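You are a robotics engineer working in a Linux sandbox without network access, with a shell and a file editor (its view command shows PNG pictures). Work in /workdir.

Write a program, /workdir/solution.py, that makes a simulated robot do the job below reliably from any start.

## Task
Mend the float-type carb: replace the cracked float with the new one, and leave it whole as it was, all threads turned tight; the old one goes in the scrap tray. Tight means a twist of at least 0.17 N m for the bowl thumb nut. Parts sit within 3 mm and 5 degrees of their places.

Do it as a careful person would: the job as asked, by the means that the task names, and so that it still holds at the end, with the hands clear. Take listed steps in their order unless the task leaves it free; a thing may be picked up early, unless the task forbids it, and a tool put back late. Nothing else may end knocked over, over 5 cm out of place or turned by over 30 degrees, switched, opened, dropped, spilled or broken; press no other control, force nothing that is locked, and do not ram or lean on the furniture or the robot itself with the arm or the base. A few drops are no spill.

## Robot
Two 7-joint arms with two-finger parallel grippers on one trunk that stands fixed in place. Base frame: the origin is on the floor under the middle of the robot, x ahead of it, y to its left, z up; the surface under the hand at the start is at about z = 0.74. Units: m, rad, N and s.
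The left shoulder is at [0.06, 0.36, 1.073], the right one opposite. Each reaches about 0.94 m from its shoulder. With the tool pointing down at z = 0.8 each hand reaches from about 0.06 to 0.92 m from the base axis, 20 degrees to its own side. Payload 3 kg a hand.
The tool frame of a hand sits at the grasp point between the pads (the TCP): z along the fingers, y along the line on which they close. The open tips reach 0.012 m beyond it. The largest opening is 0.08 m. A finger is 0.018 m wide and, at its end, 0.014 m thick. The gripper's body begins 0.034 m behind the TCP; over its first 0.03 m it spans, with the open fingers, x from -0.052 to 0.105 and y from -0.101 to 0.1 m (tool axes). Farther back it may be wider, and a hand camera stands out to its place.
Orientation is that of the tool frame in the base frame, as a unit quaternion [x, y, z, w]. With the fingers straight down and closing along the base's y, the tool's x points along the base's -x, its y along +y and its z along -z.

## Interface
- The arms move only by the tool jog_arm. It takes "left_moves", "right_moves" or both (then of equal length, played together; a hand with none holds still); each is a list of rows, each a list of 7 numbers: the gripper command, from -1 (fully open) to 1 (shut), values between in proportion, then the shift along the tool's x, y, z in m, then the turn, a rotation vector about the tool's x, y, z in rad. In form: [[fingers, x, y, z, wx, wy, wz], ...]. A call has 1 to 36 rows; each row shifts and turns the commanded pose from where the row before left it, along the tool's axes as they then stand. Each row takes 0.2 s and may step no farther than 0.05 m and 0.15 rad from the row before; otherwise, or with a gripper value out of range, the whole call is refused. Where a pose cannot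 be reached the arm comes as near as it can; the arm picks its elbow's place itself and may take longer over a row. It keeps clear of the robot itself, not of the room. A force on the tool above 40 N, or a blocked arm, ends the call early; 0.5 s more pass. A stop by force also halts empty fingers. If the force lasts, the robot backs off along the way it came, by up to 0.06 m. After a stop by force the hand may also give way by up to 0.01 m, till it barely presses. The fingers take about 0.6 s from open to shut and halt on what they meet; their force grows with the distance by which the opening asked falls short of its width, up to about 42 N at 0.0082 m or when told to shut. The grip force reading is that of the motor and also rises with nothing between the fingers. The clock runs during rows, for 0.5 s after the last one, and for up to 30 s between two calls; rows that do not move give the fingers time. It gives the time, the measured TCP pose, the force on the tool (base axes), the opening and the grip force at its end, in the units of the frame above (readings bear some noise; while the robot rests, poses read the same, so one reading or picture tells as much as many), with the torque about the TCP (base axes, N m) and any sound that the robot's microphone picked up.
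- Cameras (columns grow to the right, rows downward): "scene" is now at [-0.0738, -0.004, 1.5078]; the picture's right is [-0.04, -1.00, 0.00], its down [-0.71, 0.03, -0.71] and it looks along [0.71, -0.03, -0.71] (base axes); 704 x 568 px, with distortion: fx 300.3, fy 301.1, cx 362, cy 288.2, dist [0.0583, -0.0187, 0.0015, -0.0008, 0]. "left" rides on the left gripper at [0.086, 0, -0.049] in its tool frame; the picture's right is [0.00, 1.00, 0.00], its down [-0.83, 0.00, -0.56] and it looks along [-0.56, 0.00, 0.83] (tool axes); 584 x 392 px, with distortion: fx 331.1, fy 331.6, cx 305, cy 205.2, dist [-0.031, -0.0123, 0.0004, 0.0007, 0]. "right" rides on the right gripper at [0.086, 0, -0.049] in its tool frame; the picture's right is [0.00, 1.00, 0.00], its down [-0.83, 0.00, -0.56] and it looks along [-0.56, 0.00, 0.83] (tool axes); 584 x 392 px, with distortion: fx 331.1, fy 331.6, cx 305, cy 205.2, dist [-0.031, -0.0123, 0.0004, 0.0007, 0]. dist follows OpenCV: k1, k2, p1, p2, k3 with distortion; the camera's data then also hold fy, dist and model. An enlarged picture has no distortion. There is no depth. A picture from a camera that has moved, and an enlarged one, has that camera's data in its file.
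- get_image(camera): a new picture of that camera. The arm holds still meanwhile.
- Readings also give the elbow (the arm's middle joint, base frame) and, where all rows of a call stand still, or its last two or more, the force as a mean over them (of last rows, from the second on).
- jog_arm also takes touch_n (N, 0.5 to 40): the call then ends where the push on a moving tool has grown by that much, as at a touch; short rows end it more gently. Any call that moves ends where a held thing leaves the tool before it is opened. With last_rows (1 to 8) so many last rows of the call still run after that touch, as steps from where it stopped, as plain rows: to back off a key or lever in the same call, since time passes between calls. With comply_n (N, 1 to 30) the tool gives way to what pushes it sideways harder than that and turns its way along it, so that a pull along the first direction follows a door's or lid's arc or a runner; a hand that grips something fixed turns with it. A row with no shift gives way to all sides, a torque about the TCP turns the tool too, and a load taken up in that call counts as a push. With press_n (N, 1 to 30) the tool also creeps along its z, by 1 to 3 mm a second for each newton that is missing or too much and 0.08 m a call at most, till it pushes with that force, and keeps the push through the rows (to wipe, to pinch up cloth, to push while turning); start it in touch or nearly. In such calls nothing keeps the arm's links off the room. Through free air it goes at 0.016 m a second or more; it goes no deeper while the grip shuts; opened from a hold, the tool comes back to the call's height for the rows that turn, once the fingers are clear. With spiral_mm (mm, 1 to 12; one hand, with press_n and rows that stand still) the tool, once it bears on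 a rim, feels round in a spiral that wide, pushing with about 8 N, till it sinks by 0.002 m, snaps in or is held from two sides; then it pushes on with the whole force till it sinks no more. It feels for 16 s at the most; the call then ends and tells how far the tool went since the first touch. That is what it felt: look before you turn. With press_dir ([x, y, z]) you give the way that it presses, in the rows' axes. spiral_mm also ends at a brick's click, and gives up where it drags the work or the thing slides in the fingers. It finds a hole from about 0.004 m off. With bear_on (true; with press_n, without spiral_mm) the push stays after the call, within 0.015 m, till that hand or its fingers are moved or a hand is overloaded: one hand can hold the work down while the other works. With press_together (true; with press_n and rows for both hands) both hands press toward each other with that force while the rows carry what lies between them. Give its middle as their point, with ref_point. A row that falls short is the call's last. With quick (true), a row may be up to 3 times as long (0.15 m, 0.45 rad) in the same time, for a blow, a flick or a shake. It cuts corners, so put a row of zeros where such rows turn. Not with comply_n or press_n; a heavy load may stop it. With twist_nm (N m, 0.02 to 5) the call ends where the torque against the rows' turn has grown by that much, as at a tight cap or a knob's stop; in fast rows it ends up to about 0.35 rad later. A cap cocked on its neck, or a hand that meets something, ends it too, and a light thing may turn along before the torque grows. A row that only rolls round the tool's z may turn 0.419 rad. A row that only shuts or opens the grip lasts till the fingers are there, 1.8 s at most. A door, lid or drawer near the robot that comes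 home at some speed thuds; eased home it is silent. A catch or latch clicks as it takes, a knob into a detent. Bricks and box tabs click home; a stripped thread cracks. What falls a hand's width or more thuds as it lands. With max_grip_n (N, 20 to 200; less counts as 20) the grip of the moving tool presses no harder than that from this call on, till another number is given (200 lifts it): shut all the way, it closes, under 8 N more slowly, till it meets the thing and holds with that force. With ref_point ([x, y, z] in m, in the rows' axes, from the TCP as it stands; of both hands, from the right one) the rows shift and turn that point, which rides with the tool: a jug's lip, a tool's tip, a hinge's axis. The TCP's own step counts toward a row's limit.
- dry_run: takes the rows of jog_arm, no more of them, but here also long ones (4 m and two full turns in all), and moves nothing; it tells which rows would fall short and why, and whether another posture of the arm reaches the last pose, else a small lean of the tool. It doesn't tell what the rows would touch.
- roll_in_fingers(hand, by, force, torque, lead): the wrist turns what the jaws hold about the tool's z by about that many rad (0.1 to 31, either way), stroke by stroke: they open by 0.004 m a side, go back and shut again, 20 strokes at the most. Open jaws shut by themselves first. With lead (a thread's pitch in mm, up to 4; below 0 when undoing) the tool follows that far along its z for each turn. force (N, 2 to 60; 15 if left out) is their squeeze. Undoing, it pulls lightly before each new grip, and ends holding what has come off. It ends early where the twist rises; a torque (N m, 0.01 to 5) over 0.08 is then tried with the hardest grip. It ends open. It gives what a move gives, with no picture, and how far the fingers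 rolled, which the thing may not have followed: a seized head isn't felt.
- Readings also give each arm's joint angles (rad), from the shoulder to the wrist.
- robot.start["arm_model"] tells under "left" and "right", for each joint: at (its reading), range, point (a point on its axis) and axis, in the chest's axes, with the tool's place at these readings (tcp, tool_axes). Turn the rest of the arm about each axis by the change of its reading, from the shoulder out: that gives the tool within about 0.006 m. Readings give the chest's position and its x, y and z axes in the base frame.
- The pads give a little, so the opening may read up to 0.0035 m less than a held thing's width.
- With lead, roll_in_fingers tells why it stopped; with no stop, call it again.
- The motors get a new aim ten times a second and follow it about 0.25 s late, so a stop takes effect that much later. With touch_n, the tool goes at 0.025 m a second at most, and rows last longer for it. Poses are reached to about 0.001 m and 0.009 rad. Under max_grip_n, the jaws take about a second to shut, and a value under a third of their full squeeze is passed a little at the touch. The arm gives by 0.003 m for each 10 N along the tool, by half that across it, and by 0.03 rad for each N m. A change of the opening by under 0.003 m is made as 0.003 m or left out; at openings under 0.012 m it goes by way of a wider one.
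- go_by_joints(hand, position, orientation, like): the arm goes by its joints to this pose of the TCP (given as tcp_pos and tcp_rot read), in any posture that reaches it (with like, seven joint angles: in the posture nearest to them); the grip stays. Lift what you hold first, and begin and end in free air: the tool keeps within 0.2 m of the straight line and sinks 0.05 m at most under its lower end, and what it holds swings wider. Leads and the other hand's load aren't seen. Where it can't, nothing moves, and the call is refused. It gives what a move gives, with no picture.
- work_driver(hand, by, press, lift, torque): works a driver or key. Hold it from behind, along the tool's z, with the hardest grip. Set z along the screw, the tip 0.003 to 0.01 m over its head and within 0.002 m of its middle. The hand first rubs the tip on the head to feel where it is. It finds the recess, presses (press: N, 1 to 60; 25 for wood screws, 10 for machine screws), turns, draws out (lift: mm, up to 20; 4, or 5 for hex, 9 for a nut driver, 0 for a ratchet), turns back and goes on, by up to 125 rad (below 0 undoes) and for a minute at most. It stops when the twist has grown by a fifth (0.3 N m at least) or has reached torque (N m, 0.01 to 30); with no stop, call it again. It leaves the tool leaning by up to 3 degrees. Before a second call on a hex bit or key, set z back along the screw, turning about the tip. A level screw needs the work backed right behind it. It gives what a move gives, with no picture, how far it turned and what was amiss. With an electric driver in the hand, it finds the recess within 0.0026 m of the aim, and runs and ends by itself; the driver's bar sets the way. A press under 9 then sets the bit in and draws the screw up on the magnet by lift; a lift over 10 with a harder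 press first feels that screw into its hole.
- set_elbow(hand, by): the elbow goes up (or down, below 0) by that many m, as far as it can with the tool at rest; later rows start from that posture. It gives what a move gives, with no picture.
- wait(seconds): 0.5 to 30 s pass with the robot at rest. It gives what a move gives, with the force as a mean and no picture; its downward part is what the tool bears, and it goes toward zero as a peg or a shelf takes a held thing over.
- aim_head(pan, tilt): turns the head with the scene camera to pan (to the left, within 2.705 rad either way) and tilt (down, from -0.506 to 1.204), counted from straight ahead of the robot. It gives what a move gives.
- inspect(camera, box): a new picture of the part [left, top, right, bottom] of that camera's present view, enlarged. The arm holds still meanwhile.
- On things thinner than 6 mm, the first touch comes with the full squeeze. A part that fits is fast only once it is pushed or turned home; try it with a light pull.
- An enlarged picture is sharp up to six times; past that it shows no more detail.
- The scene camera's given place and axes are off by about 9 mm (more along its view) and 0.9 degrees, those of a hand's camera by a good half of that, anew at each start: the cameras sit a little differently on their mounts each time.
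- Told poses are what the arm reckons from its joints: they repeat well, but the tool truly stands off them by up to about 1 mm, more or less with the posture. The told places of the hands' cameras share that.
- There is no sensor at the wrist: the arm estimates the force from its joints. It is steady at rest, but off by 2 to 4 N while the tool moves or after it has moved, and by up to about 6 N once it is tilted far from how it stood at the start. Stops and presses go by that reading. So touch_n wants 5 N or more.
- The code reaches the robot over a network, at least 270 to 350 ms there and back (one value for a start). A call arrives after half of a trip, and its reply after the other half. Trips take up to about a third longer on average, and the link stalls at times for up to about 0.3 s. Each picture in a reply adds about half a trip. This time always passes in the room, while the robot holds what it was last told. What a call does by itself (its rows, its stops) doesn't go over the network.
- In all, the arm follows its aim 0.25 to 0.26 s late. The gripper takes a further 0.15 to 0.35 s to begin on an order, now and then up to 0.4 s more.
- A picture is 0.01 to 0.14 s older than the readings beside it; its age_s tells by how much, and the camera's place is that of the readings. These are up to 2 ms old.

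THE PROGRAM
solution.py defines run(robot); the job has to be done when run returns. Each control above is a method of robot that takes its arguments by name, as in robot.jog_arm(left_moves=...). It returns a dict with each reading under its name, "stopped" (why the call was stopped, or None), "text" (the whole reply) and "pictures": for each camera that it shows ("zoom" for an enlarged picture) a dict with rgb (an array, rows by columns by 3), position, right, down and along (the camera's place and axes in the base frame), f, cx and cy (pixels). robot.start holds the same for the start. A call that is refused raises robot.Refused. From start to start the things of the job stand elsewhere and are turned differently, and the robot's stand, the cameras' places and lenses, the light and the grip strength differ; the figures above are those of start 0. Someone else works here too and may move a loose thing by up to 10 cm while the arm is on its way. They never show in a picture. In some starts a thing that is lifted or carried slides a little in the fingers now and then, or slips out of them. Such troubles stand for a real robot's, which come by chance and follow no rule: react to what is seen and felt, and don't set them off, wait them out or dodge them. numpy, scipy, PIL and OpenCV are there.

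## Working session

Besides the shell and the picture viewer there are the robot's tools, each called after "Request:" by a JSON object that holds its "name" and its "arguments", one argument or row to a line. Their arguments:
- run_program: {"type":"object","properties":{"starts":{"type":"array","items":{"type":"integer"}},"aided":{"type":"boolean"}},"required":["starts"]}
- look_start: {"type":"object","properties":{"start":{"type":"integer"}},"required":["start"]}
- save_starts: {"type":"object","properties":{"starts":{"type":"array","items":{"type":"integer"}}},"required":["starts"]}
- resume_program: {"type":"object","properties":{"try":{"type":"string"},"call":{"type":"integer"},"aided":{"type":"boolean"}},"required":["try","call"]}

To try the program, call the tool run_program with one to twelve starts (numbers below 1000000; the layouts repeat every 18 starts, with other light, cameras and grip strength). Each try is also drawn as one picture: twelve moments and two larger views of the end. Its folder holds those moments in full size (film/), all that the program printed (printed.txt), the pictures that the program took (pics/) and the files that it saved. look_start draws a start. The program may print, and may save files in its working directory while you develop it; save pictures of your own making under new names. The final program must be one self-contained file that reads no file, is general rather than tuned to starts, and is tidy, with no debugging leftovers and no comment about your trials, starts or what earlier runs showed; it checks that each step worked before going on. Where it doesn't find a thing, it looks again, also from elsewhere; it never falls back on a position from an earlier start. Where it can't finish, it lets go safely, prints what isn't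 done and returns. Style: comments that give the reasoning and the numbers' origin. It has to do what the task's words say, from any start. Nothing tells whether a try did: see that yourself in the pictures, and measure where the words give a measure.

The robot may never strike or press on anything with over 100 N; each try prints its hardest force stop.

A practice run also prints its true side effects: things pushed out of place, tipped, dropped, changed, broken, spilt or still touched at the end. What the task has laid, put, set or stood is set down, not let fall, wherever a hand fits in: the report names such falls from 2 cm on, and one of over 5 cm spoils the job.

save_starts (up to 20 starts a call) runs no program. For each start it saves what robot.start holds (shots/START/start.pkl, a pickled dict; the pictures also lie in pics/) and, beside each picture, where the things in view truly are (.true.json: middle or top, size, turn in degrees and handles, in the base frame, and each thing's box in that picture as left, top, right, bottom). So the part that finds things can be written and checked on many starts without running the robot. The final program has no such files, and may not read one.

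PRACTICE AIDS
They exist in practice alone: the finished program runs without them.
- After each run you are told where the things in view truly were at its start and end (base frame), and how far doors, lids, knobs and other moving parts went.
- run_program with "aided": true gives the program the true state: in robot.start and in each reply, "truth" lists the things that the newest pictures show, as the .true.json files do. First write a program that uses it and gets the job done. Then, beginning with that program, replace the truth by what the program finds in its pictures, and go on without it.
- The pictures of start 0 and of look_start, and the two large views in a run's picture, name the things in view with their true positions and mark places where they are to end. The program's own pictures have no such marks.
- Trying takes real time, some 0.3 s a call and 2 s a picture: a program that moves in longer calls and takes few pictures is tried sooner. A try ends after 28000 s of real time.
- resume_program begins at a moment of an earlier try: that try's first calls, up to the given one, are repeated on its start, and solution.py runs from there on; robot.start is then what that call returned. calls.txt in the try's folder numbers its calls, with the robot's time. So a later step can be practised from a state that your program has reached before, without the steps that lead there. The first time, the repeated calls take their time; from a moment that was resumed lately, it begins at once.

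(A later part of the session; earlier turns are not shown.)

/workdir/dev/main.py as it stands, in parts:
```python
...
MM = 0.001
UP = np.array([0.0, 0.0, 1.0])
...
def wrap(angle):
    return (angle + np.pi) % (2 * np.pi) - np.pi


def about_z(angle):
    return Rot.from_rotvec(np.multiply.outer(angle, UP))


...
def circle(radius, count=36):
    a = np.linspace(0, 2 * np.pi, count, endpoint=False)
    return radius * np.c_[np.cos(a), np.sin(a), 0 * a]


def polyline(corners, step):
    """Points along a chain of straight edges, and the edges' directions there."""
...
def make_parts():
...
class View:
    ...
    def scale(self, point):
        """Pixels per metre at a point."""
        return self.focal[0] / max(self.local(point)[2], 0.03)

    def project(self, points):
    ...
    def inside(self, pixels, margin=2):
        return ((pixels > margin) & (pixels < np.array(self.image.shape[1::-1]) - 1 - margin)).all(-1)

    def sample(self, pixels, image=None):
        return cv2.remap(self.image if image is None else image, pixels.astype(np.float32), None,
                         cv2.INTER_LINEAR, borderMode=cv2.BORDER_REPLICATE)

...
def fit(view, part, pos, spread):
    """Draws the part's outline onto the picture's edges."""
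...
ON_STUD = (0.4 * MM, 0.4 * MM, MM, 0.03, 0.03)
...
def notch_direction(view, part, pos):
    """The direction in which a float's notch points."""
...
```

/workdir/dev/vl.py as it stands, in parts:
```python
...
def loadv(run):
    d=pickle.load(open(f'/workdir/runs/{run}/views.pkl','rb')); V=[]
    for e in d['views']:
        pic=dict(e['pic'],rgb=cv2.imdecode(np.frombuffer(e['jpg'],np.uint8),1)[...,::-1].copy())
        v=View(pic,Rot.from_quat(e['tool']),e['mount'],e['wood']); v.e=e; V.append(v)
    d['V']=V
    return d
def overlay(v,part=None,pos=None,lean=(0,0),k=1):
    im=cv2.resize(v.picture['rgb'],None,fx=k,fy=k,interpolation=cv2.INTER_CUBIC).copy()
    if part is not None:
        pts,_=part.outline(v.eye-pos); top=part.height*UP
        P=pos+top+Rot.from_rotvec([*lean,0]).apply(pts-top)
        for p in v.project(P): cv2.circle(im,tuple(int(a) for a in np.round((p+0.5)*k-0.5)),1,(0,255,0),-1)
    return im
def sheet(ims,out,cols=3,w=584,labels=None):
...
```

```bash
cd /workdir; sed -n 1,200p runs/017_start1/log.txt | awk '$1>=30 && $1<=85' | cut -c1-170
```

```text
 30   52.1  < find_tray v11 [ 0.5641 -0.1064  0.7403] 0.3 = ([ 0.5632 -0.1072  0.7403],0.1698)  [0.0s]
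 30   52.1 > find new float
 31   54.4  . r 4  [0.5697 0.     1.0004] y-0.01 ax-0.002,-0.008 F [0.3, -3.4, -1.8] Tz 0.11 w 0.0799 
 32   54.4  < spot v12 new float = [ 0.6723 -0.0967  0.7403] TRUE [0.672, -0.096] z[0.74, 0.759] yaw111.0 tilt0 [0.2s]
 33   56.4  . r 2  [ 0.5702 -0.05    0.9996] y-0.00 ax-0.002,0.006 F [-1.4, -0.3, -1.4] Tz 0.07 w 0.0799 
 35   56.4  < locate v14 new float [ 0.6723 -0.0967  0.7403] 0.003 = S([ 0.6728 -0.0958  0.7403] lean=[0. 0.] e=0.91 c=1.00) TRUE [0.672, -0.096] z[0.74, 0.759] yaw111.0 
 36   59.0 . r 3  [0.4899 0.02   0.9802] y-0.01 ax0.000,0.002 F [-1.2, -3.3, -0.7] Tz 0.1 w 0.0799 
 38   60.8 . r 1  [ 0.4897 -0.0209  0.9805] y-0.00 ax-0.002,0.006 F [-0.5, -0.7, -1.9] Tz 0.1 w 0.0799 
 39   60.8 < stereo v16 v15 0.7403 = <(1132, 3)>  [0.3s]
 39   60.8 > bring thumb nut bench
 39   60.8  > take_off thumb nut
 40   64.0   . r 7  [0.6706 0.001  0.9013] y-1.00 ax0.007,0.001 F [-2.4, -2.3, -0.2] Tz -0.02 w 0.0374 
 41   66.7   . r 2 {'touch_n': 8} [ 0.6707 -0.0001  0.855 ] y-1.00 ax0.007,0.001 F [-1.1, -1.0, -0.6] Tz 0.1 w 0.0374 
 42   67.7   . r 1  [ 0.6706 -0.0002  0.8542] y-1.00 ax0.007,0.001 F [-1.2, -1.4, -1.2] Tz 0.09 w 0.0374 
 43   69.4   . r 2 {'max_grip_n': 42} [ 0.6702 -0.0005  0.8542] y-1.00 ax0.007,0.001 F [-1.7, -2.4, -0.9] Tz 0.11 w 0.0235 
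 44   69.4   < look_in_hand thumb nut [0.0004 0.     0.0139] = ([ 0.0005 -0.0001  0.0139],0.5782) TRUE [0.67, 0.0] z[0.84, 0.854] yaw-90.0 tilt0 [0.0s]
 44   69.4   > unscrew 
 45   73.2    . r 12  [ 0.6697 -0.0005  0.8548] y-2.48 ax0.003,0.003 F [-5.3, -5.0, 0.4] Tz -0.12 w 0.0235 
 46   75.3    . r 2  [ 0.6698 -0.0005  0.8548] y-2.48 ax0.002,0.005 F [-0.6, -1.8, 0.4] Tz -0.15 w 0.0346 
 47   78.8    . r 13  [ 0.6714 -0.0003  0.856 ] y-1.01 ax0.006,0.006 F [0.0, -1.3, -1.2] Tz 0.16 w 0.0346 
 48   79.9    . r 1  [0.6696 0.0002 0.854 ] y-1.01 ax0.005,0.004 F [1.4, -1.2, -0.3] Tz 0.17 w 0.0346 
 49   81.6    . r 2  [0.6699 0.0004 0.8538] y-1.01 ax-0.003,0.004 F [3.2, -0.6, 0.1] Tz 0.15 w 0.0235 
 50   85.0    . r 13  [ 0.6701 -0.0002  0.8546] y-2.48 ax0.004,0.001 F [2.6, 0.4, -3.0] Tz -0.01 w 0.0235 
 51   86.8    . r 2  [ 0.6692 -0.0001  0.8557] y-2.48 ax0.004,0.001 F [-1.0, -1.9, -2.4] Tz -0.03 w 0.0346 
 52   90.1    . r 12  [0.6699 0.0002 0.855 ] y-1.01 ax-0.004,-0.003 F [-2.0, -2.3, -1.4] Tz -0.01 w 0.0346 
 53   91.2    . r 1  [0.6699 0.0002 0.855 ] y-1.00 ax-0.002,-0.004 F [-1.7, -1.5, -1.1] Tz -0.03 w 0.0346 
 54   93.3    . r 2  [0.6701 0.0003 0.855 ] y-1.00 ax-0.001,-0.002 F [0.1, -0.5, -1.4] Tz -0.04 w 0.0233 
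 55   96.6    . r 12  [0.6704 0.0002 0.8555] y-2.48 ax0.002,0.001 F [1.7, -0.6, -3.1] Tz -0.05 w 0.0233 
 56   98.1    . r 2  [0.6695 0.0001 0.8568] y-2.48 ax0.002,0.001 F [-2.1, -1.6, 0.3] Tz -0.01 w 0.0343 
 57  101.7    . r 13  [ 0.6699 -0.0002  0.8567] y-1.01 ax-0.005,0.003 F [-1.3, -1.0, 0.3] Tz -0.03 w 0.0343 
 58  102.7    . r 1  [ 0.6697 -0.0002  0.8563] y-1.01 ax-0.004,0.002 F [-1.4, -1.0, 0.6] Tz -0.04 w 0.0343 
 59  104.4    . r 2  [0.67   0.0001 0.8555] y-1.01 ax-0.001,0.003 F [2.5, 0.7, 1.3] Tz -0.06 w 0.023 
 60  107.9    . r 13  [0.6703 0.     0.856 ] y-2.47 ax0.003,-0.001 F [2.9, -1.8, -4.0] Tz 0.15 w 0.023 
 61  109.7    . r 2  [ 0.6691 -0.0001  0.8574] y-2.48 ax0.004,0.001 F [0.4, -2.6, -4.2] Tz 0.03 w 0.0341 
 62  113.9    . r 13  [ 0.6696 -0.0008  0.8567] y-1.00 ax-0.001,-0.002 F [-0.1, -2.4, -0.3] Tz -0.01 w 0.0341 
 63  115.0    . r 1  [0.6694 0.0002 0.8566] y-1.00 ax-0.001,-0.002 F [-0.5, -2.4, -0.9] Tz -0.04 w 0.0341 
 64  116.6    . r 2  [0.6698 0.0003 0.8567] y-1.00 ax0.001,-0.003 F [0.9, -1.5, -1.2] Tz -0.01 w 0.0233 
 65  120.6    . r 12  [ 0.6702 -0.      0.8576] y-2.49 ax0.002,0.001 F [-0.9, -1.9, -6.4] Tz 0.02 w 0.023 
 66  123.1    . r 2  [0.6697 0.0007 0.8582] y-2.49 ax0.002,0.001 F [0.1, -2.7, -1.8] Tz 0.02 w 0.0341 
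 67  126.5    . r 12  [0.6698 0.001  0.8589] y-1.01 ax-0.005,0.003 F [-0.7, -2.6, -2.5] Tz 0.0 w 0.0341 
 68  127.5    . r 1  [ 0.6697 -0.0008  0.8569] y-1.00 ax-0.005,0.003 F [-0.5, -2.1, -1.4] Tz 0.03 w 0.0341 
 69  129.1    . r 2  [ 0.6702 -0.0005  0.857 ] y-1.00 ax-0.004,0.002 F [1.4, -0.7, -1.3] Tz 0.03 w 0.0235 
 70  132.3    . r 12  [ 0.6695 -0.0003  0.8579] y-2.48 ax-0.001,-0.003 F [-3.0, -0.4, -2.1] Tz 0.11 w 0.0235 
 71  133.6     . r 2  [ 0.6695 -0.0003  0.8579] y-2.48 ax-0.001,-0.003 F [-0.8, 1.1, -10.5] Tz 0.13 w 0.0235 
 72  134.8     . r 1  [ 0.6695 -0.0003  0.8579] y-2.48 ax-0.001,-0.003 F [-3.2, 0.5, -3.5] Tz 0.11 w 0.0233 
 72  134.8    < comes_away  = False  [0.0s]
 73  136.4    . r 2  [ 0.6695 -0.0003  0.8579] y-2.48 ax-0.001,-0.003 F [-2.7, -0.9, -2.0] Tz 0.1 w 0.0343 
 74  139.7    . r 12  [ 0.6697 -0.0001  0.8583] y-1.01 ax-0.003,0.004 F [-0.1, -1.9, -1.5] Tz 0.02 w 0.0343 
 75  140.8    . r 1  [ 0.6699 -0.0006  0.8578] y-1.00 ax-0.002,0.001 F [-0.5, -1.1, -1.8] Tz 0.04 w 0.0343 
 76  142.4    . r 2  [ 0.6707 -0.0005  0.8578] y-1.00 ax-0.002,0.001 F [-2.7, -2.6, -2.5] Tz -0.01 w 0.0235 
 77  145.7    . r 12  [ 0.6695 -0.0005  0.8586] y-2.48 ax0.002,0.001 F [-4.1, -1.3, -3.9] Tz 0.08 w 0.0235 
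 78  147.0     . r 2  [ 0.6695 -0.0005  0.8587] y-2.48 ax0.000,0.000 F [-3.0, -0.2, -12.2] Tz 0.09 w 0.0235 
 79  148.1     . r 1  [ 0.6695 -0.0005  0.8587] y-2.48 ax0.002,0.001 F [-5.5, -2.2, -4.7] Tz 0.09 w 0.0235 
 79  148.1    < comes_away  = False  [0.0s]
 80  150.5    . r 2  [ 0.6695 -0.0005  0.8588] y-2.48 ax0.002,0.001 F [-1.2, -2.0, -1.0] Tz 0.05 w 0.0346 
 81  154.0    . r 13  [ 0.6708 -0.0003  0.8591] y-1.01 ax0.001,0.002 F [-1.5, -0.3, -1.4] Tz 0.11 w 0.0346 
 82  155.1    . r 1  [ 0.6698 -0.0002  0.8592] y-1.01 ax0.000,0.004 F [-1.4, -0.8, -1.7] Tz 0.11 w 0.0346 
 83  156.6    . r 2  [0.67   0.     0.8592] y-1.01 ax0.000,0.004 F [-0.1, 0.1, -1.3] Tz 0.13 w 0.0235 
 84  160.2    . r 13  [ 0.6701 -0.0004  0.8608] y-2.48 ax0.002,0.001 F [-0.8, -0.2, -1.2] Tz -0.04 w 0.0235 
 85  161.4     . r 2  [ 0.6701 -0.0005  0.8645] y-2.48 ax0.002,0.001 F [-1.0, -1.7, -2.6] Tz -0.24 w 0.0235 
 85  161.4    < comes_away  = True  [0.0s]
 85  161.4   < unscrew = True  
```

```bash
cd /workdir; cat > solution.py <<'EOF'
import numpy as np
def run(robot):
    def yaw():
        r = robot.get_image(camera='right')
        t = [t for t in r['truth'] if t['name'] == 'bowl thumb nut']
        return t[0] if t else None
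    def short(r):
        return ' | '.join(l for l in r['text'].split('\n') if not l.startswith(('t:', 'left_', 'right_', 'chest', 'head pan', 'left joints', 'right joints')))[:330]
    print(yaw())
    for torque in (0.2, 0.3, 0.5):
        r = robot.roll_in_fingers(hand='right', by=2.0, force=42, torque=torque, lead=1.0)
        print('tighten', torque, yaw()['yaw'], r['right_tcp_pos'], short(r))
    r = robot.roll_in_fingers(hand='right', by=-2.0, force=60, lead=-1.0)
    print('undo', yaw()['yaw'], short(r))
    for force in (3, 6, 10, 15, 20, 30, 42):
        r = robot.roll_in_fingers(hand='right', by=2.5, force=force)
        print('force', force, yaw()['yaw'], r['right_tcp_pos'], short(r))
EOF
```

```text
(no output)
```

Request:
{"name": "resume_program", "arguments": {
  "try": "017_start1",
  "call": 321,
  "aided": true
}}

```text
start 1: the program ran to its end; ended at 854 s after 23 calls; force stops 0; side effects: none; picture: runs/018_start1/film.png
truly, at the start (base frame, m): new float middle [0.672, -0.096, 0.749], turned 111.0 degrees; float bowl middle [0.67, 0.0, 0.817], turned -90.0 degrees; fiber washer middle [0.67, 0.0, 0.838], turned -90.0 degrees; bowl thumb nut middle [0.67, 0.0, 0.847], turned -90.0 degrees; scrap tray top [0.564, -0.109, 0.744], turned -80.0 degrees; scrap tray middle [0.564, -0.109, 0.754], turned -80.0 degrees; head nut middle [0.59, 0.33, 0.748], turned -90.0 degrees; washer peg middle [0.681, 0.177, 0.754], turned -116.0 degrees; push rod middle [0.773, 0.271, 0.801], turned -90.0 degrees; head nut middle [0.59, 0.38, 0.748], turned -90.0 degrees; rocker arm middle [0.685, 0.295, 0.746], turned -90.0 degrees; push rod middle [0.774, 0.321, 0.801], turned -90.0 degrees; rocker arm middle [0.685, 0.35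, 0.746], turned -90.0 degrees; head nut middle [0.59, 0.43, 0.748], turned -90.0 degrees; rocker nut middle [0.65, 0.415, 0.749], turned -90.0 degrees
truly, at the end (base frame, m): new float middle [0.67, 0.0, 0.811], turned -92.0 degrees; float bowl middle [0.671, 0.0, 0.817], turned -90.0 degrees; fiber washer middle [0.67, 0.0, 0.838], turned -30.0 degrees; bowl thumb nut middle [0.67, 0.0, 0.847], turned -45.0 degrees; cracked float middle [0.562, -0.107, 0.753], turned -124.0 degrees; scrap tray top [0.564, -0.109, 0.744], turned -80.0 degrees; scrap tray middle [0.564, -0.109, 0.754], turned -80.0 degrees; washer peg middle [0.681, 0.177, 0.754], turned -116.0 degrees; carburetor leaflet middle [0.918, -0.101, 0.873], turned -88.0 degrees; push rod middle [0.773, 0.271, 0.801], turned -90.0 degrees; rocker arm middle [0.685, 0.295, 0.746], turned -90.0 degrees; push rod stand middle [0.775, 0.295, 0.758], turned -90.0 degrees; push rod middle [0.774, 0.321, 0.801], turned -90.0 degrees; head nut middle [0.59, 0.33, 0.748], turned -90.0 degrees; rocker arm middle [0.685, 0.35, 0.746], turned -90.0 degrees; head nut middle [0.59, 0.48, 0.748], turned -90.0 degrees
{'name': 'bowl thumb nut', 'centre': [0.67, 0.0, 0.847], 'size': [0.024, 0.024, 0.014], 'yaw': -45.0, 'tilt': 0, 'foot_top_z': [0.84, 0.854]}
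tighten 0.2 -45.0 [0.6701, 0.0005, 0.8534] fingers rolled: 0.0 | strokes: 2 | stopped: the twist at the wrist rose to the torque asked for
tighten 0.3 -45.0 [0.6701, 0.0006, 0.8532] fingers rolled: 0.017 | strokes: 2 | stopped: the twist at the wrist rose to the torque asked for
tighten 0.5 -47.0 [0.6712, -0.0007, 0.853] fingers rolled: 2.007 | strokes: 2
undo 71.0 fingers rolled: -2.007 | strokes: 3
force 3 -33.0 [0.6701, 0.0, 0.8526] fingers rolled: 2.496 | strokes: 4
force 6 -36.0 [0.6704, -0.0005, 0.8524] fingers rolled: 2.496 | strokes: 4
force 10 -37.0 [0.6703, -0.0003, 0.853] fingers rolled: 2.496 | strokes: 4
force 15 -38.0 [0.6703, -0.0009, 0.8533] fingers rolled: 2.496 | strokes: 3
force 20 -45.0 [0.6698, -0.0004, 0.8535] fingers rolled: 1.292 | strokes: 4 | stopped: it turns too hard, or the strokes slip, at about 0.47 N m
force 30 -45.0 [0.6698, -0.0004, 0.8534] fingers rolled: 0.157 | strokes: 3 | stopped: it turns too hard, or the strokes slip, at about 0.52 N m
force 42 -45.0 [0.6697, -0.0004, 0.8533] fingers rolled: 0.017 | strokes: 2 | stopped: it turns too hard, or the strokes slip, at about 0.41 N m
```

```bash
cd /workdir/dev; cat > t20.py <<'EOF'
import sys
from vl import *
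run,i,pn=sys.argv[1],int(sys.argv[2]),sys.argv[3]
d=loadv(run); v=d['V'][i]; part=dict(zip('nwbof',make_parts()))[pn]; carb=d['carb']
best=None
for z in np.arange(part.seat, max(part.guided, part.seat + 0.02) + 0.003, 0.002):
    s=fit(v,part,carb+z*UP,ON_STUD); print(round(z,4),s.pos,round(s.edges,2),round(s.colour,2))
    if best is None or s.edges>best.edges: best=s
k=5
im=overlay(v,part,best.pos,best.lean,k); raw=overlay(v,k=k)
c=(v.project(best.pos)*k).astype(int); h=250
crop=lambda a:a[max(0,c[1]-h):c[1]+h,max(0,c[0]-h):c[0]+h]
sheet([crop(raw),crop(im)],'/workdir/pics/s.png',2,500)
EOF
python t20.py 017_start3 51 w; grep -n "spot" ../runs/017_start*/log.txt | grep -E "0\.8[0-9]+\]" | sed 's/  */ /g' | cut -c1-150
```

```text
0.0965 [0.7694 0.0003 0.837 ] 0.55 0.98
0.0985 [0.7692 0.0003 0.8377] 0.53 1.0
0.1005 [0.7695 0.0002 0.841 ] 0.32 0.65
0.1025 [0.7692 0.0002 0.8419] 0.28 0.51
0.1045 [0.7694 0.0002 0.8448] 0.18 0.3
0.1065 [0.7693 0.0002 0.8461] 0.1 0.26
0.1085 [0.7694 0.0002 0.8487] 0.11 0.21
0.1105 [0.7693 0.0002 0.8505] 0.1 0.15
0.1125 [0.7694 0.0002 0.8527] 0.1 0.19
0.1145 [0.7694 0.0002 0.8546] 0.11 0.09
0.1165 [0.7694 0.0002 0.8565] 0.1 0.0
0.1185 [0.7694 0.0002 0.8589] 0.1 0.0
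../runs/017_start1/log.txt:222:175 336.0 < spot v39 new float = [ 0.6702 -0.0005 0.8022] TRUE [0.67, 0.0] z[0.802, 0.821] yaw-92.0 tilt0 [0.1s]
../runs/017_start1/log.txt:255:202 382.0 < spot v47 float bowl = [ 0.6705 -0.0003 0.7988] TRUE [0.671, 0.0] z[0.798, 0.837] yaw-90.0 tilt0 [0.1s]
../runs/017_start1/log.txt:316:248 460.3 < spot v59 fibre washer = [ 0.6702 -0.0001 0.8365] TRUE [0.67, 0.0] z[0.837, 0.841] yaw-30.0 tilt0 [0.0s]
../runs/017_start1/log.txt:403:325 617.9 < spot v65 thumb nut = [ 0.6702 -0.0002 0.8399] TRUE [0.67, 0.0] z[0.84, 0.854] yaw-45.0 tilt0 [0.1s]
../runs/017_start3/log.txt:224:177 338.9 < spot v37 new float = [0.7691 0.0007 0.8018] TRUE [0.769, 0.001] z[0.802, 0.821] yaw-91.0 tilt0 [0.1s]
../runs/017_start3/log.txt:258:205 386.5 < spot v45 float bowl = [0.7693 0.0005 0.7983] TRUE [0.77, 0.0] z[0.798, 0.837] yaw-70.0 tilt0 [0.1s]
../runs/017_start3/log.txt:287:227 423.1 < spot v51 fibre washer = None TRUE [0.771, 0.0] z[0.837, 0.841] yaw-91.0 tilt0 [0.3s]
../runs/017_start3/log.txt:289:229 425.9 < spot v52 fibre washer = None TRUE [0.771, 0.0] z[0.837, 0.841] yaw-91.0 tilt0 [0.3s]
../runs/017_start3/log.txt:291:231 428.0 < spot v53 fibre washer = None TRUE [0.771, 0.0] z[0.837, 0.841] yaw-91.0 tilt0 [0.2s]
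../runs/017_start3/log.txt:293:233 430.5 < spot v54 fibre washer = None TRUE [0.771, 0.0] z[0.837, 0.841] yaw-91.0 tilt0 [0.2s]
../runs/017_start3/log.txt:295:235 434.0 < spot v55 fibre washer = None TRUE [0.771, 0.0] z[0.837, 0.841] yaw-91.0 tilt0 [0.2s]
../runs/017_start3/log.txt:297:237 440.3 < spot v56 fibre washer = None TRUE [0.771, 0.0] z[0.837, 0.841] yaw-91.0 tilt0 [0.3s]
../runs/017_start3/log.txt:299:239 446.6 < spot v57 fibre washer = None TRUE [0.771, 0.0] z[0.837, 0.841] yaw-91.0 tilt0 [0.3s]
../runs/017_start3/log.txt:301:241 449.9 < spot v58 fibre washer = None TRUE [0.771, 0.0] z[0.837, 0.841] yaw-91.0 tilt0 [0.3s]
../runs/017_start3/log.txt:303:243 454.1 < spot v59 fibre washer = None TRUE [0.771, 0.0] z[0.837, 0.841] yaw-91.0 tilt0 [0.3s]
../runs/017_start3/log.txt:305:245 459.2 < spot v60 fibre washer = None TRUE [0.771, 0.0] z[0.837, 0.841] yaw-91.0 tilt0 [0.2s]
../runs/017_start6/log.txt:282:219 408.2 < spot v54 new float = [0.7192 0.0487 0.8023] TRUE [0.72, 0.05] z[0.802, 0.821] yaw-92.0 tilt0 [0.1s]
../runs/017_start6/log.txt:316:246 454.3 < spot v60 float bowl = [0.7184 0.0475 0.7997] TRUE [0.72, 0.049] z[0.798, 0.837] yaw-90.0 tilt0 [0.1s]
../runs/017_start6/log.txt:346:269 489.5 < spot v66 fibre washer = None TRUE [0.719, 0.05] z[0.837, 0.841] yaw-90.0 tilt0 [0.2s]
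../runs/017_start6/log.txt:348:271 492.1 < spot v67 fibre washer = None TRUE [0.719, 0.05] z[0.837, 0.841] yaw-90.0 tilt0 [0.2s]
../runs/017_start6/log.txt:350:273 493.9 < spot v68 fibre washer = None TRUE [0.719, 0.05] z[0.837, 0.841] yaw-90.0 tilt0 [0.3s]
../runs/017_start6/log.txt:352:275 496.5 < spot v69 fibre washer = None TRUE [0.719, 0.05] z[0.837, 0.841] yaw-90.0 tilt0 [0.3s]
../runs/017_start6/log.txt:354:277 499.9 < spot v70 fibre washer = [0.7192 0.0486 0.8361] TRUE [0.719, 0.05] z[0.837, 0.841] yaw-90.0 tilt0 [0.0s]
../runs/017_start6/log.txt:579:455 823.4 < spot v106 thumb nut = None TRUE [0.72, 0.05] z[0.84, 0.854] yaw-52.0 tilt0 [0.3s]
../runs/017_start6/log.txt:581:457 826.7 < spot v107 thumb nut = None TRUE [0.72, 0.05] z[0.84, 0.854] yaw-52.0 tilt0 [0.3s]
../runs/017_start6/log.txt:583:459 828.5 < spot v108 thumb nut = None TRUE [0.72, 0.05] z[0.84, 0.854] yaw-52.0 tilt0 [0.3s]
../runs/017_start6/log.txt:585:461 831.2 < spot v109 thumb nut = [0.7192 0.0488 0.8414] TRUE [0.72, 0.05] z[0.84, 0.854] yaw-52.0 tilt0 [0.1s]
../runs/017_start7/log.txt:270:216 388.6 < spot v48 new float = [ 0.6702 -0.0509 0.804 ] TRUE [0.67, -0.051] z[0.802, 0.821] yaw92.0 tilt180 [0.1s]
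../runs/017_start7/log.txt:316:253 445.8 < spot v61 float bowl = [ 0.6706 -0.05 0.7985] TRUE [0.671, -0.05] z[0.798, 0.837] yaw-91.0 tilt0 [0.1s]
../runs/017_start7/log.txt:345:275 479.1 < spot v67 fibre washer = [ 0.6705 -0.05 0.8374] TRUE [0.671, -0.05] z[0.837, 0.841] yaw-90.0 tilt0 [0.0s]
../runs/017_start7/log.txt:426:346 615.9 < spot v73 thumb nut = [ 0.6704 -0.0502 0.8402] TRUE [0.67, -0.05] z[0.84, 0.854] yaw-48.0 tilt0 [0.1s]
```

View /workdir/pics/s.png

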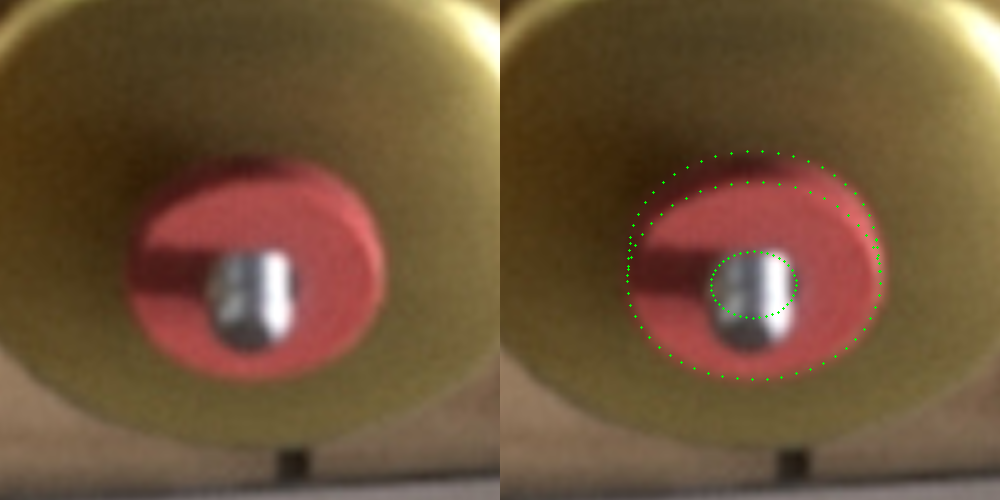

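```bash
cd /workdir; awk '$1>=160 && $1<=176' runs/017_start1/log.txt | cut -c1-150 | sed 's/   */ /g'; grep -n -i "slip" runs/01[2-7]*/printed.txt
```

```text
160 300.9 < locate v36 new float [ 0.6722 -0.096 0.7403] 0.012 = S([ 0.6725 -0.0962 0.7403] lean=[ 0. -0.] e=0.92 c=1.00) TRUE [0.672, -0.096] z
161 303.1 . r 1 {'touch_n': 8} [ 0.6718 -0.0958 0.7633] y1.04 ax0.000,0.000 F [-0.2, -0.2, -1.1] Tz -0.04 w 0.0528 
162 304.2 . r 1 [ 0.6718 -0.0958 0.7607] y1.04 ax0.000,0.000 F [0.0, -1.1, -1.1] Tz 0.06 w 0.0528 
163 305.9 . r 2 {'max_grip_n': 42} [ 0.6717 -0.0958 0.7606] y1.04 ax0.000,0.000 F [0.0, -1.0, -1.2] Tz 0.06 w 0.0384 
164 305.9 < look_in_hand new float [-0.0001 -0. 0.0203] = ([ 0.0001 -0.0002 0.0203],0.7937) TRUE [0.672, -0.095] z[0.74, 0.759] yaw111.0 tilt
164 305.9 < take = True 
164 305.9 > put_on new float
165 308.2 . r 4 [ 0.6721 -0.0968 0.8995] y1.04 ax0.000,0.000 F [0.1, -1.7, -1.2] Tz -0.08 w 0.0384 
166 312.8 . r 19 [0.6701 0.0008 0.901 ] y-2.51 ax-0.003,0.003 F [-0.4, -2.7, -0.9] Tz -0.05 w 0.0384 
167 313.9 . r 1 [ 0.6701 -0. 0.8831] y-2.50 ax-0.003,0.003 F [-1.3, -1.9, -0.4] Tz -0.1 w 0.0384 
168 313.9 < look_in_hand new float [-0.0001 -0. 0.0203] = ([-0.0001 0.0004 0.0203],0.7529) TRUE [0.67, 0.0] z[0.862, 0.882] yaw-92.0 tilt0 [
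169 315.9 . r 1 {'touch_n': 8} [ 0.6704 -0.0004 0.8726] y-2.50 ax-0.003,0.001 F [-1.2, -1.8, -0.4] Tz 0.11 w 0.0384 
170 323.9 . r 36 {'touch_n': 8} [0.6704 0. 0.8296] y-2.50 ax-0.003,0.001 F [-0.1, -1.2, -0.7] Tz -0.05 w 0.0384 
171 326.8 . r 9 {'touch_n': 8} [ 0.6704 -0.0002 0.8226] y-2.50 ax-0.003,0.001 F [0.4, -2.2, 0.7] Tz 0.09 w 0.0384 STOP in row 9 (right hand): the 
172 328.5 . r 2 [ 0.6704 -0.0002 0.8225] y-2.50 ax-0.003,0.001 F [0.3, -2.4, 0.3] Tz 0.08 w 0.0485 
172 328.5 > find new float
173 329.7 . r 2 [ 0.6703 -0.0007 0.8996] y-2.50 ax-0.003,0.001 F [0.1, -1.4, -3.1] Tz -0.01 w 0.0485 
174 336.0 . r 27 [ 0.6705 -0.0003 0.9009] y-0.01 ax0.002,-0.000 F [-0.8, -2.3, -0.5] Tz 0.15 w 0.0485 
175 336.0 < spot v39 new float = [ 0.6702 -0.0005 0.8022] TRUE [0.67, 0.0] z[0.802, 0.821] yaw-92.0 tilt0 [0.1s]
175 336.0 > bring float bowl carb
175 336.0 > find float bowl
176 338.6 . r 6 [0.4843 0.103 0.8999] y-0.00 ax0.006,-0.000 F [-1.6, -2.0, -1.3] Tz -0.11 w 0.0485 
runs/017_start6/printed.txt:1:The thumb nut slipped out of the fingers.
runs/017_start7/printed.txt:1:The new float slipped out of the fingers.
```

```bash
cd /workdir; cat > solution.py <<'EOF'
import numpy as np
from scipy.spatial.transform import Rotation as Rot
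def run(robot):
    def state(r):
        p = robot.get_image(camera='right')
        t = [t for t in p['truth'] if t['name'] == 'new float'][0]
        y = Rot.from_quat(r['right_tcp_rot']).apply([0, 1, 0])
        return round(np.degrees(np.arctan2(-y[0], y[1])), 1), t['yaw'], t['foot_top_z'], t['centre'], r['right_torque'][2], r['right_wrist_force'], (r['stopped'] or '')[:40]
    for a, n in ((0.035, 4), (-0.035, 8), (0.035, 4)):
        for _ in range(n):
            print(state(robot.jog_arm(right_moves=[[1, 0, 0, 0, 0, 0, a]])))
    r = robot.jog_arm(right_moves=[[1, 0, 0, -0.019, 0, 0, 0], [1, 0, 0, 0, 0, 0, 0.3]])
    print('up', state(r))
    r = robot.jog_arm(right_moves=[[1, 0, 0, 0.0012, 0, 0, 0]] * 8, touch_n=8)
    print('touch', state(r))
    for _ in range(6):
        r = robot.jog_arm(right_moves=[[1, 0, 0, 0, 0, 0, -0.02]] * 4, press_n=6)
        print('press', state(r))
EOF
```

```text
(no output)
```

Request:
{"name": "resume_program", "arguments": {
  "try": "017_start1",
  "call": 171,
  "aided": true
}}

```text
start 1: the program ran to its end; ended at 372 s after 48 calls; force stops 0; side effects: cb float is still touched; picture: runs/019_start1/film.png
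truly, at the start (base frame, m): new float middle [0.672, -0.096, 0.749], turned 111.0 degrees; float bowl middle [0.67, 0.0, 0.817], turned -90.0 degrees; fiber washer middle [0.67, 0.0, 0.838], turned -90.0 degrees; bowl thumb nut middle [0.67, 0.0, 0.847], turned -90.0 degrees; scrap tray top [0.564, -0.109, 0.744], turned -80.0 degrees; scrap tray middle [0.564, -0.109, 0.754], turned -80.0 degrees; head nut middle [0.59, 0.33, 0.748], turned -90.0 degrees; washer peg middle [0.681, 0.177, 0.754], turned -116.0 degrees; push rod middle [0.773, 0.271, 0.801], turned -90.0 degrees; head nut middle [0.59, 0.38, 0.748], turned -90.0 degrees; rocker arm middle [0.685, 0.295, 0.746], turned -90.0 degrees; push rod middle [0.774, 0.321, 0.801], turned -90.0 degrees; rocker arm middle [0.685, 0.35, 0.746], turned -90.0 degrees; head nut middle [0.59, 0.43, 0.748], turned -90.0 degrees; rocker nut middle [0.65, 0.415, 0.749], turned -90.0 degrees
truly, at the end (base frame, m): new float middle [0.67, -0.001, 0.812], turned -83.0 degrees; float bowl middle [0.484, 0.105, 0.759], turned -90.0 degrees; fiber washer middle [0.477, -0.032, 0.742], turned -90.0 degrees; bowl thumb nut middle [0.533, 0.056, 0.747], turned 92.0 degrees; cracked float middle [0.562, -0.107, 0.753], turned -124.0 degrees; scrap tray top [0.564, -0.109, 0.744], turned -80.0 degrees; scrap tray middle [0.564, -0.109, 0.754], turned -80.0 degrees; washer peg middle [0.681, 0.177, 0.754], turned -116.0 degrees; carburetor leaflet middle [0.918, -0.101, 0.873], turned -88.0 degrees; push rod middle [0.773, 0.271, 0.801], turned -90.0 degrees; rocker arm middle [0.685, 0.295, 0.746], turned -90.0 degrees; push rod stand middle [0.775, 0.295, 0.758], turned -90.0 degrees; push rod middle [0.774, 0.321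, 0.801], turned -90.0 degrees; head nut middle [0.59, 0.33, 0.748], turned -90.0 degrees; rocker arm middle [0.685, 0.35, 0.746], turned -90.0 degrees; head nut middle [0.59, 0.48, 0.748], turned -90.0 degrees
(np.float64(-145.0), -94.0, [0.802, 0.821], [0.67, 0.001, 0.812], 0.16, [-0.3, -0.5, -0.6], '')
(np.float64(-146.8), -96.0, [0.802, 0.821], [0.67, 0.001, 0.812], 0.21, [0.0, 0.8, 0.2], '')
(np.float64(-148.3), -97.0, [0.802, 0.821], [0.67, 0.001, 0.812], 0.58, [-1.1, -0.2, 0.8], '')
(np.float64(-150.1), -97.0, [0.802, 0.821], [0.67, 0.001, 0.812], 0.79, [-3.5, 0.0, 1.7], '')
(np.float64(-149.1), -96.0, [0.802, 0.821], [0.67, 0.001, 0.812], 0.34, [-3.4, 0.8, 1.0], '')
(np.float64(-147.2), -95.0, [0.802, 0.822], [0.67, 0.001, 0.812], 0.27, [-2.4, 0.7, 1.5], '')
(np.float64(-145.4), -93.0, [0.802, 0.822], [0.67, 0.0, 0.812], 0.16, [-0.7, 2.5, -0.1], '')
(np.float64(-143.5), -91.0, [0.802, 0.821], [0.67, 0.0, 0.812], 0.08, [-1.3, -0.1, 1.0], '')
(np.float64(-141.5), -89.0, [0.802, 0.821], [0.67, 0.0, 0.812], 0.07, [-1.8, -0.8, 0.8], '')
(np.float64(-139.1), -87.0, [0.802, 0.821], [0.67, 0.0, 0.812], 0.04, [-1.6, -3.0, -0.1], '')
(np.float64(-137.5), -85.0, [0.802, 0.821], [0.67, -0.001, 0.812], 0.0, [-0.9, -3.5, -0.9], '')
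(np.float64(-136.2), -84.0, [0.802, 0.821], [0.67, -0.001, 0.812], -0.36, [-1.7, -4.2, 0.1], '')
(np.float64(-137.3), -85.0, [0.802, 0.821], [0.67, -0.001, 0.812], -0.08, [-1.5, -4.3, -0.3], '')
(np.float64(-139.4), -87.0, [0.802, 0.821], [0.67, 0.0, 0.812], -0.04, [-0.5, -3.5, -0.6], '')
(np.float64(-141.1), -89.0, [0.802, 0.821], [0.67, 0.0, 0.812], 0.06, [0.1, -1.8, 0.2], '')
(np.float64(-143.2), -91.0, [0.802, 0.821], [0.67, 0.0, 0.812], 0.0, [0.3, -2.3, -1.4], '')
up (np.float64(-160.2), -108.0, [0.821, 0.84], [0.67, 0.0, 0.831], -0.12, [-1.2, -0.7, -3.1], '')
touch (np.float64(-160.1), -108.0, [0.816, 0.835], [0.67, 0.0, 0.826], 0.01, [-0.8, -1.5, -1.0], 'stopped in row 8 (right hand): the force')
press (np.float64(-155.9), -103.0, [0.816, 0.835], [0.67, 0.0, 0.825], 0.1, [-4.3, -4.5, 6.7], '')
press (np.float64(-151.1), -99.0, [0.816, 0.835], [0.671, 0.0, 0.825], 0.12, [-5.6, -4.3, 5.9], '')
press (np.float64(-146.6), -94.0, [0.81, 0.829], [0.67, 0.001, 0.819], -0.01, [-0.6, 0.0, 0.1], '')
press (np.float64(-142.2), -90.0, [0.804, 0.823], [0.67, 0.0, 0.814], 0.13, [-1.8, -3.6, 0.8], '')
press (np.float64(-137.5), -85.0, [0.802, 0.821], [0.67, -0.001, 0.811], -0.11, [-4.1, -4.2, 6.9], '')
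press (np.float64(-133.9), -83.0, [0.802, 0.821], [0.67, -0.001, 0.812], -0.47, [-4.4, -4.1, 5.7], '')
```

```bash
cd /workdir; cat > dev/t21.py <<'EOF'
import sys,glob,os
from vl import *
parts=dict((p.name,p) for p in make_parts()); f=parts['new float']
for r in sorted(glob.glob('/workdir/runs/01[2-7]*/views.pkl')):
    run=r.split('/')[-2]
    d=loadv(run); out=[]
    for i,v in enumerate(d['V']):
        t=v.e['truth'].get('new float')
        for u in v.e['uses']:
            if u[0]=='notch_direction' and t:
                pos=u[1][1]; a=notch_direction(v,f,pos)
                true=t['yaw']+90 if t['tilt']<90 else t['yaw']-90
                tool=v.tool.apply([0,1,0]); yaw=np.arctan2(-tool[0],tool[1])
                out.append(f"v{i} err{np.degrees(wrap(a-np.radians(true))):+.1f} rel{np.degrees(wrap(a-yaw)):+.0f} sc{v.scale(pos)/1000:.1f}")
    print(run,'facing',None if d['facing'] is None else round(np.degrees(d['facing']),1),out)
EOF
cd dev; python t21.py
```

```text
012_start15 facing 180.0 ['v34 err+3.0 rel+68 sc5.2', 'v35 err-1.0 rel-146 sc5.2', 'v42 err-1.0 rel-146 sc5.1', 'v43 err-1.0 rel-146 sc5.1']
012_start7 facing 180.0 []
016_start1 facing 180.0 ['v36 err-1.0 rel-160 sc5.2', 'v39 err-2.0 rel-101 sc5.2', 'v45 err-3.0 rel-101 sc5.2', 'v48 err+0.0 rel+2 sc5.2']
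016_start2 facing 180.0 ['v32 err-3.0 rel-97 sc5.2', 'v33 err-2.0 rel-146 sc5.2']
016_start6 facing 180.0 []
016_start7 facing 180.0 ['v35 err-1.0 rel-141 sc5.2', 'v38 err+0.0 rel-170 sc5.2']
017_start1 facing 180.0 ['v32 err-1.0 rel-160 sc5.2', 'v35 err+2.0 rel+143 sc5.2']
017_start3 facing 180.0 ['v32 err+3.0 rel+88 sc5.2', 'v33 err+2.0 rel+47 sc5.1']
017_start6 facing 180.0 ['v49 err+2.0 rel+122 sc5.2', 'v50 err+2.0 rel+132 sc5.2']
017_start7 facing 180.0 ['v32 err-2.0 rel-142 sc5.2', 'v35 err-2.0 rel-142 sc5.2', 'v43 err-3.0 rel-96 sc5.2', 'v44 err-2.0 rel-45 sc5.2']
```

```bash
cd /workdir; cat > dev/t21.py <<'EOF'
import sys,glob,os
from vl import *
parts=dict((p.name,p) for p in make_parts()); f=parts['new float']
def nd(view,pos,z,r0,r1,h):
    points, tangents = polyline([(r1, -h, z), (r0, -h, z), (r0, h, z), (r1, h, z)], MM)
    image = cv2.GaussianBlur(view.image, (0, 0), max(0.8, 0.3 * MM * view.scale(pos)))
    def match(angle):
        turn = about_z(angle)
        pixels, normals = view.normals(pos + turn.apply(points), turn.apply(tangents))
        ahead, behind = view.sample(np.stack([pixels + normals, pixels - normals]), image)
        return (np.sqrt(np.linalg.norm(ahead - behind, axis=1)) * view.inside(pixels)).mean()
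    return match
S=[];ims=[]
for r in sorted(glob.glob('/workdir/runs/01[2-7]*/views.pkl')):
    run=r.split('/')[-2]
    d=loadv(run)
    for i,v in enumerate(d['V']):
        t=v.e['truth'].get('new float')
        for u in v.e['uses']:
            if u[0]=='notch_direction' and t:
                true=np.radians(t['yaw']+90 if t['tilt']<90 else t['yaw']-90)
                S.append((v,u[1][1],true))
for z in (0.019,0.018,0.0173,0.0165):
  for r0,h in ((0.013,0.0048),(0.0125,0.0048),(0.0135,0.0048),(0.013,0.0044),(0.013,0.0052)):
    E=[];M=[]
    for v,pos,true in S:
        m=nd(v,pos,z,r0,0.018,h); A=true+np.radians(np.arange(-8,8.1,0.5)); sc=[m(a) for a in A]
        E.append(np.degrees(A[np.argmax(sc)]-true)); M.append(max(sc))
    print(z,r0,h,'mean %.2f sd %.2f max %.1f score %.2f'%(np.mean(E),np.std(E),np.abs(E).max(),np.mean(M)))
for v,pos,true in S[::3][:6]:
    k=2; im=overlay(v,k=k); z=0.019;h=0.0048
    P=polyline([(0.018, -h, z), (0.013, -h, z), (0.013, h, z), (0.018, h, z)], MM)[0]
    for p in v.project(pos+about_z(true).apply(P)): cv2.circle(im,tuple(int(a) for a in np.round((p+0.5)*k-0.5)),1,(255,0,0),-1)
    c=(v.project(pos+0.015*UP)*k).astype(int); ims.append(im[max(0,c[1]-260):c[1]+260,max(0,c[0]-260):c[0]+260])
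sheet(ims,'/workdir/pics/s.png',3,400)
EOF
cd dev; python t21.py
```

```text
0.019 0.013 0.0048 mean -0.50 sd 1.89 max 3.0 score 5.57
0.019 0.0125 0.0048 mean -0.45 sd 1.86 max 3.0 score 5.05
0.019 0.0135 0.0048 mean -0.45 sd 1.85 max 3.0 score 6.49
0.019 0.013 0.0044 mean -0.27 sd 3.14 max 8.0 score 4.72
0.019 0.013 0.0052 mean -0.80 sd 2.50 max 4.5 score 4.80
0.018 0.013 0.0048 mean -0.18 sd 0.81 max 1.5 score 6.31
0.018 0.0125 0.0048 mean -0.20 sd 0.83 max 1.5 score 4.89
0.018 0.0135 0.0048 mean -0.18 sd 0.81 max 1.5 score 7.27
0.018 0.013 0.0044 mean 0.02 sd 1.49 max 2.5 score 5.31
0.018 0.013 0.0052 mean -0.59 sd 1.46 max 3.0 score 5.50
0.0173 0.013 0.0048 mean 0.16 sd 0.35 max 1.0 score 6.68
0.0173 0.0125 0.0048 mean 0.14 sd 0.37 max 1.0 score 4.98
0.0173 0.0135 0.0048 mean 0.11 sd 0.37 max 1.0 score 7.30
0.0173 0.013 0.0044 mean 0.16 sd 1.19 max 2.0 score 5.63
0.0173 0.013 0.0052 mean 0.00 sd 1.24 max 2.0 score 5.85
0.0165 0.013 0.0048 mean 0.41 sd 0.97 max 2.0 score 6.70
0.0165 0.0125 0.0048 mean 0.34 sd 0.96 max 2.0 score 5.35
0.0165 0.0135 0.0048 mean 0.34 sd 1.02 max 2.0 score 6.81
0.0165 0.013 0.0044 mean 0.50 sd 1.35 max 4.5 score 5.64
0.0165 0.013 0.0052 mean 0.39 sd 1.37 max 3.0 score 5.87
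```

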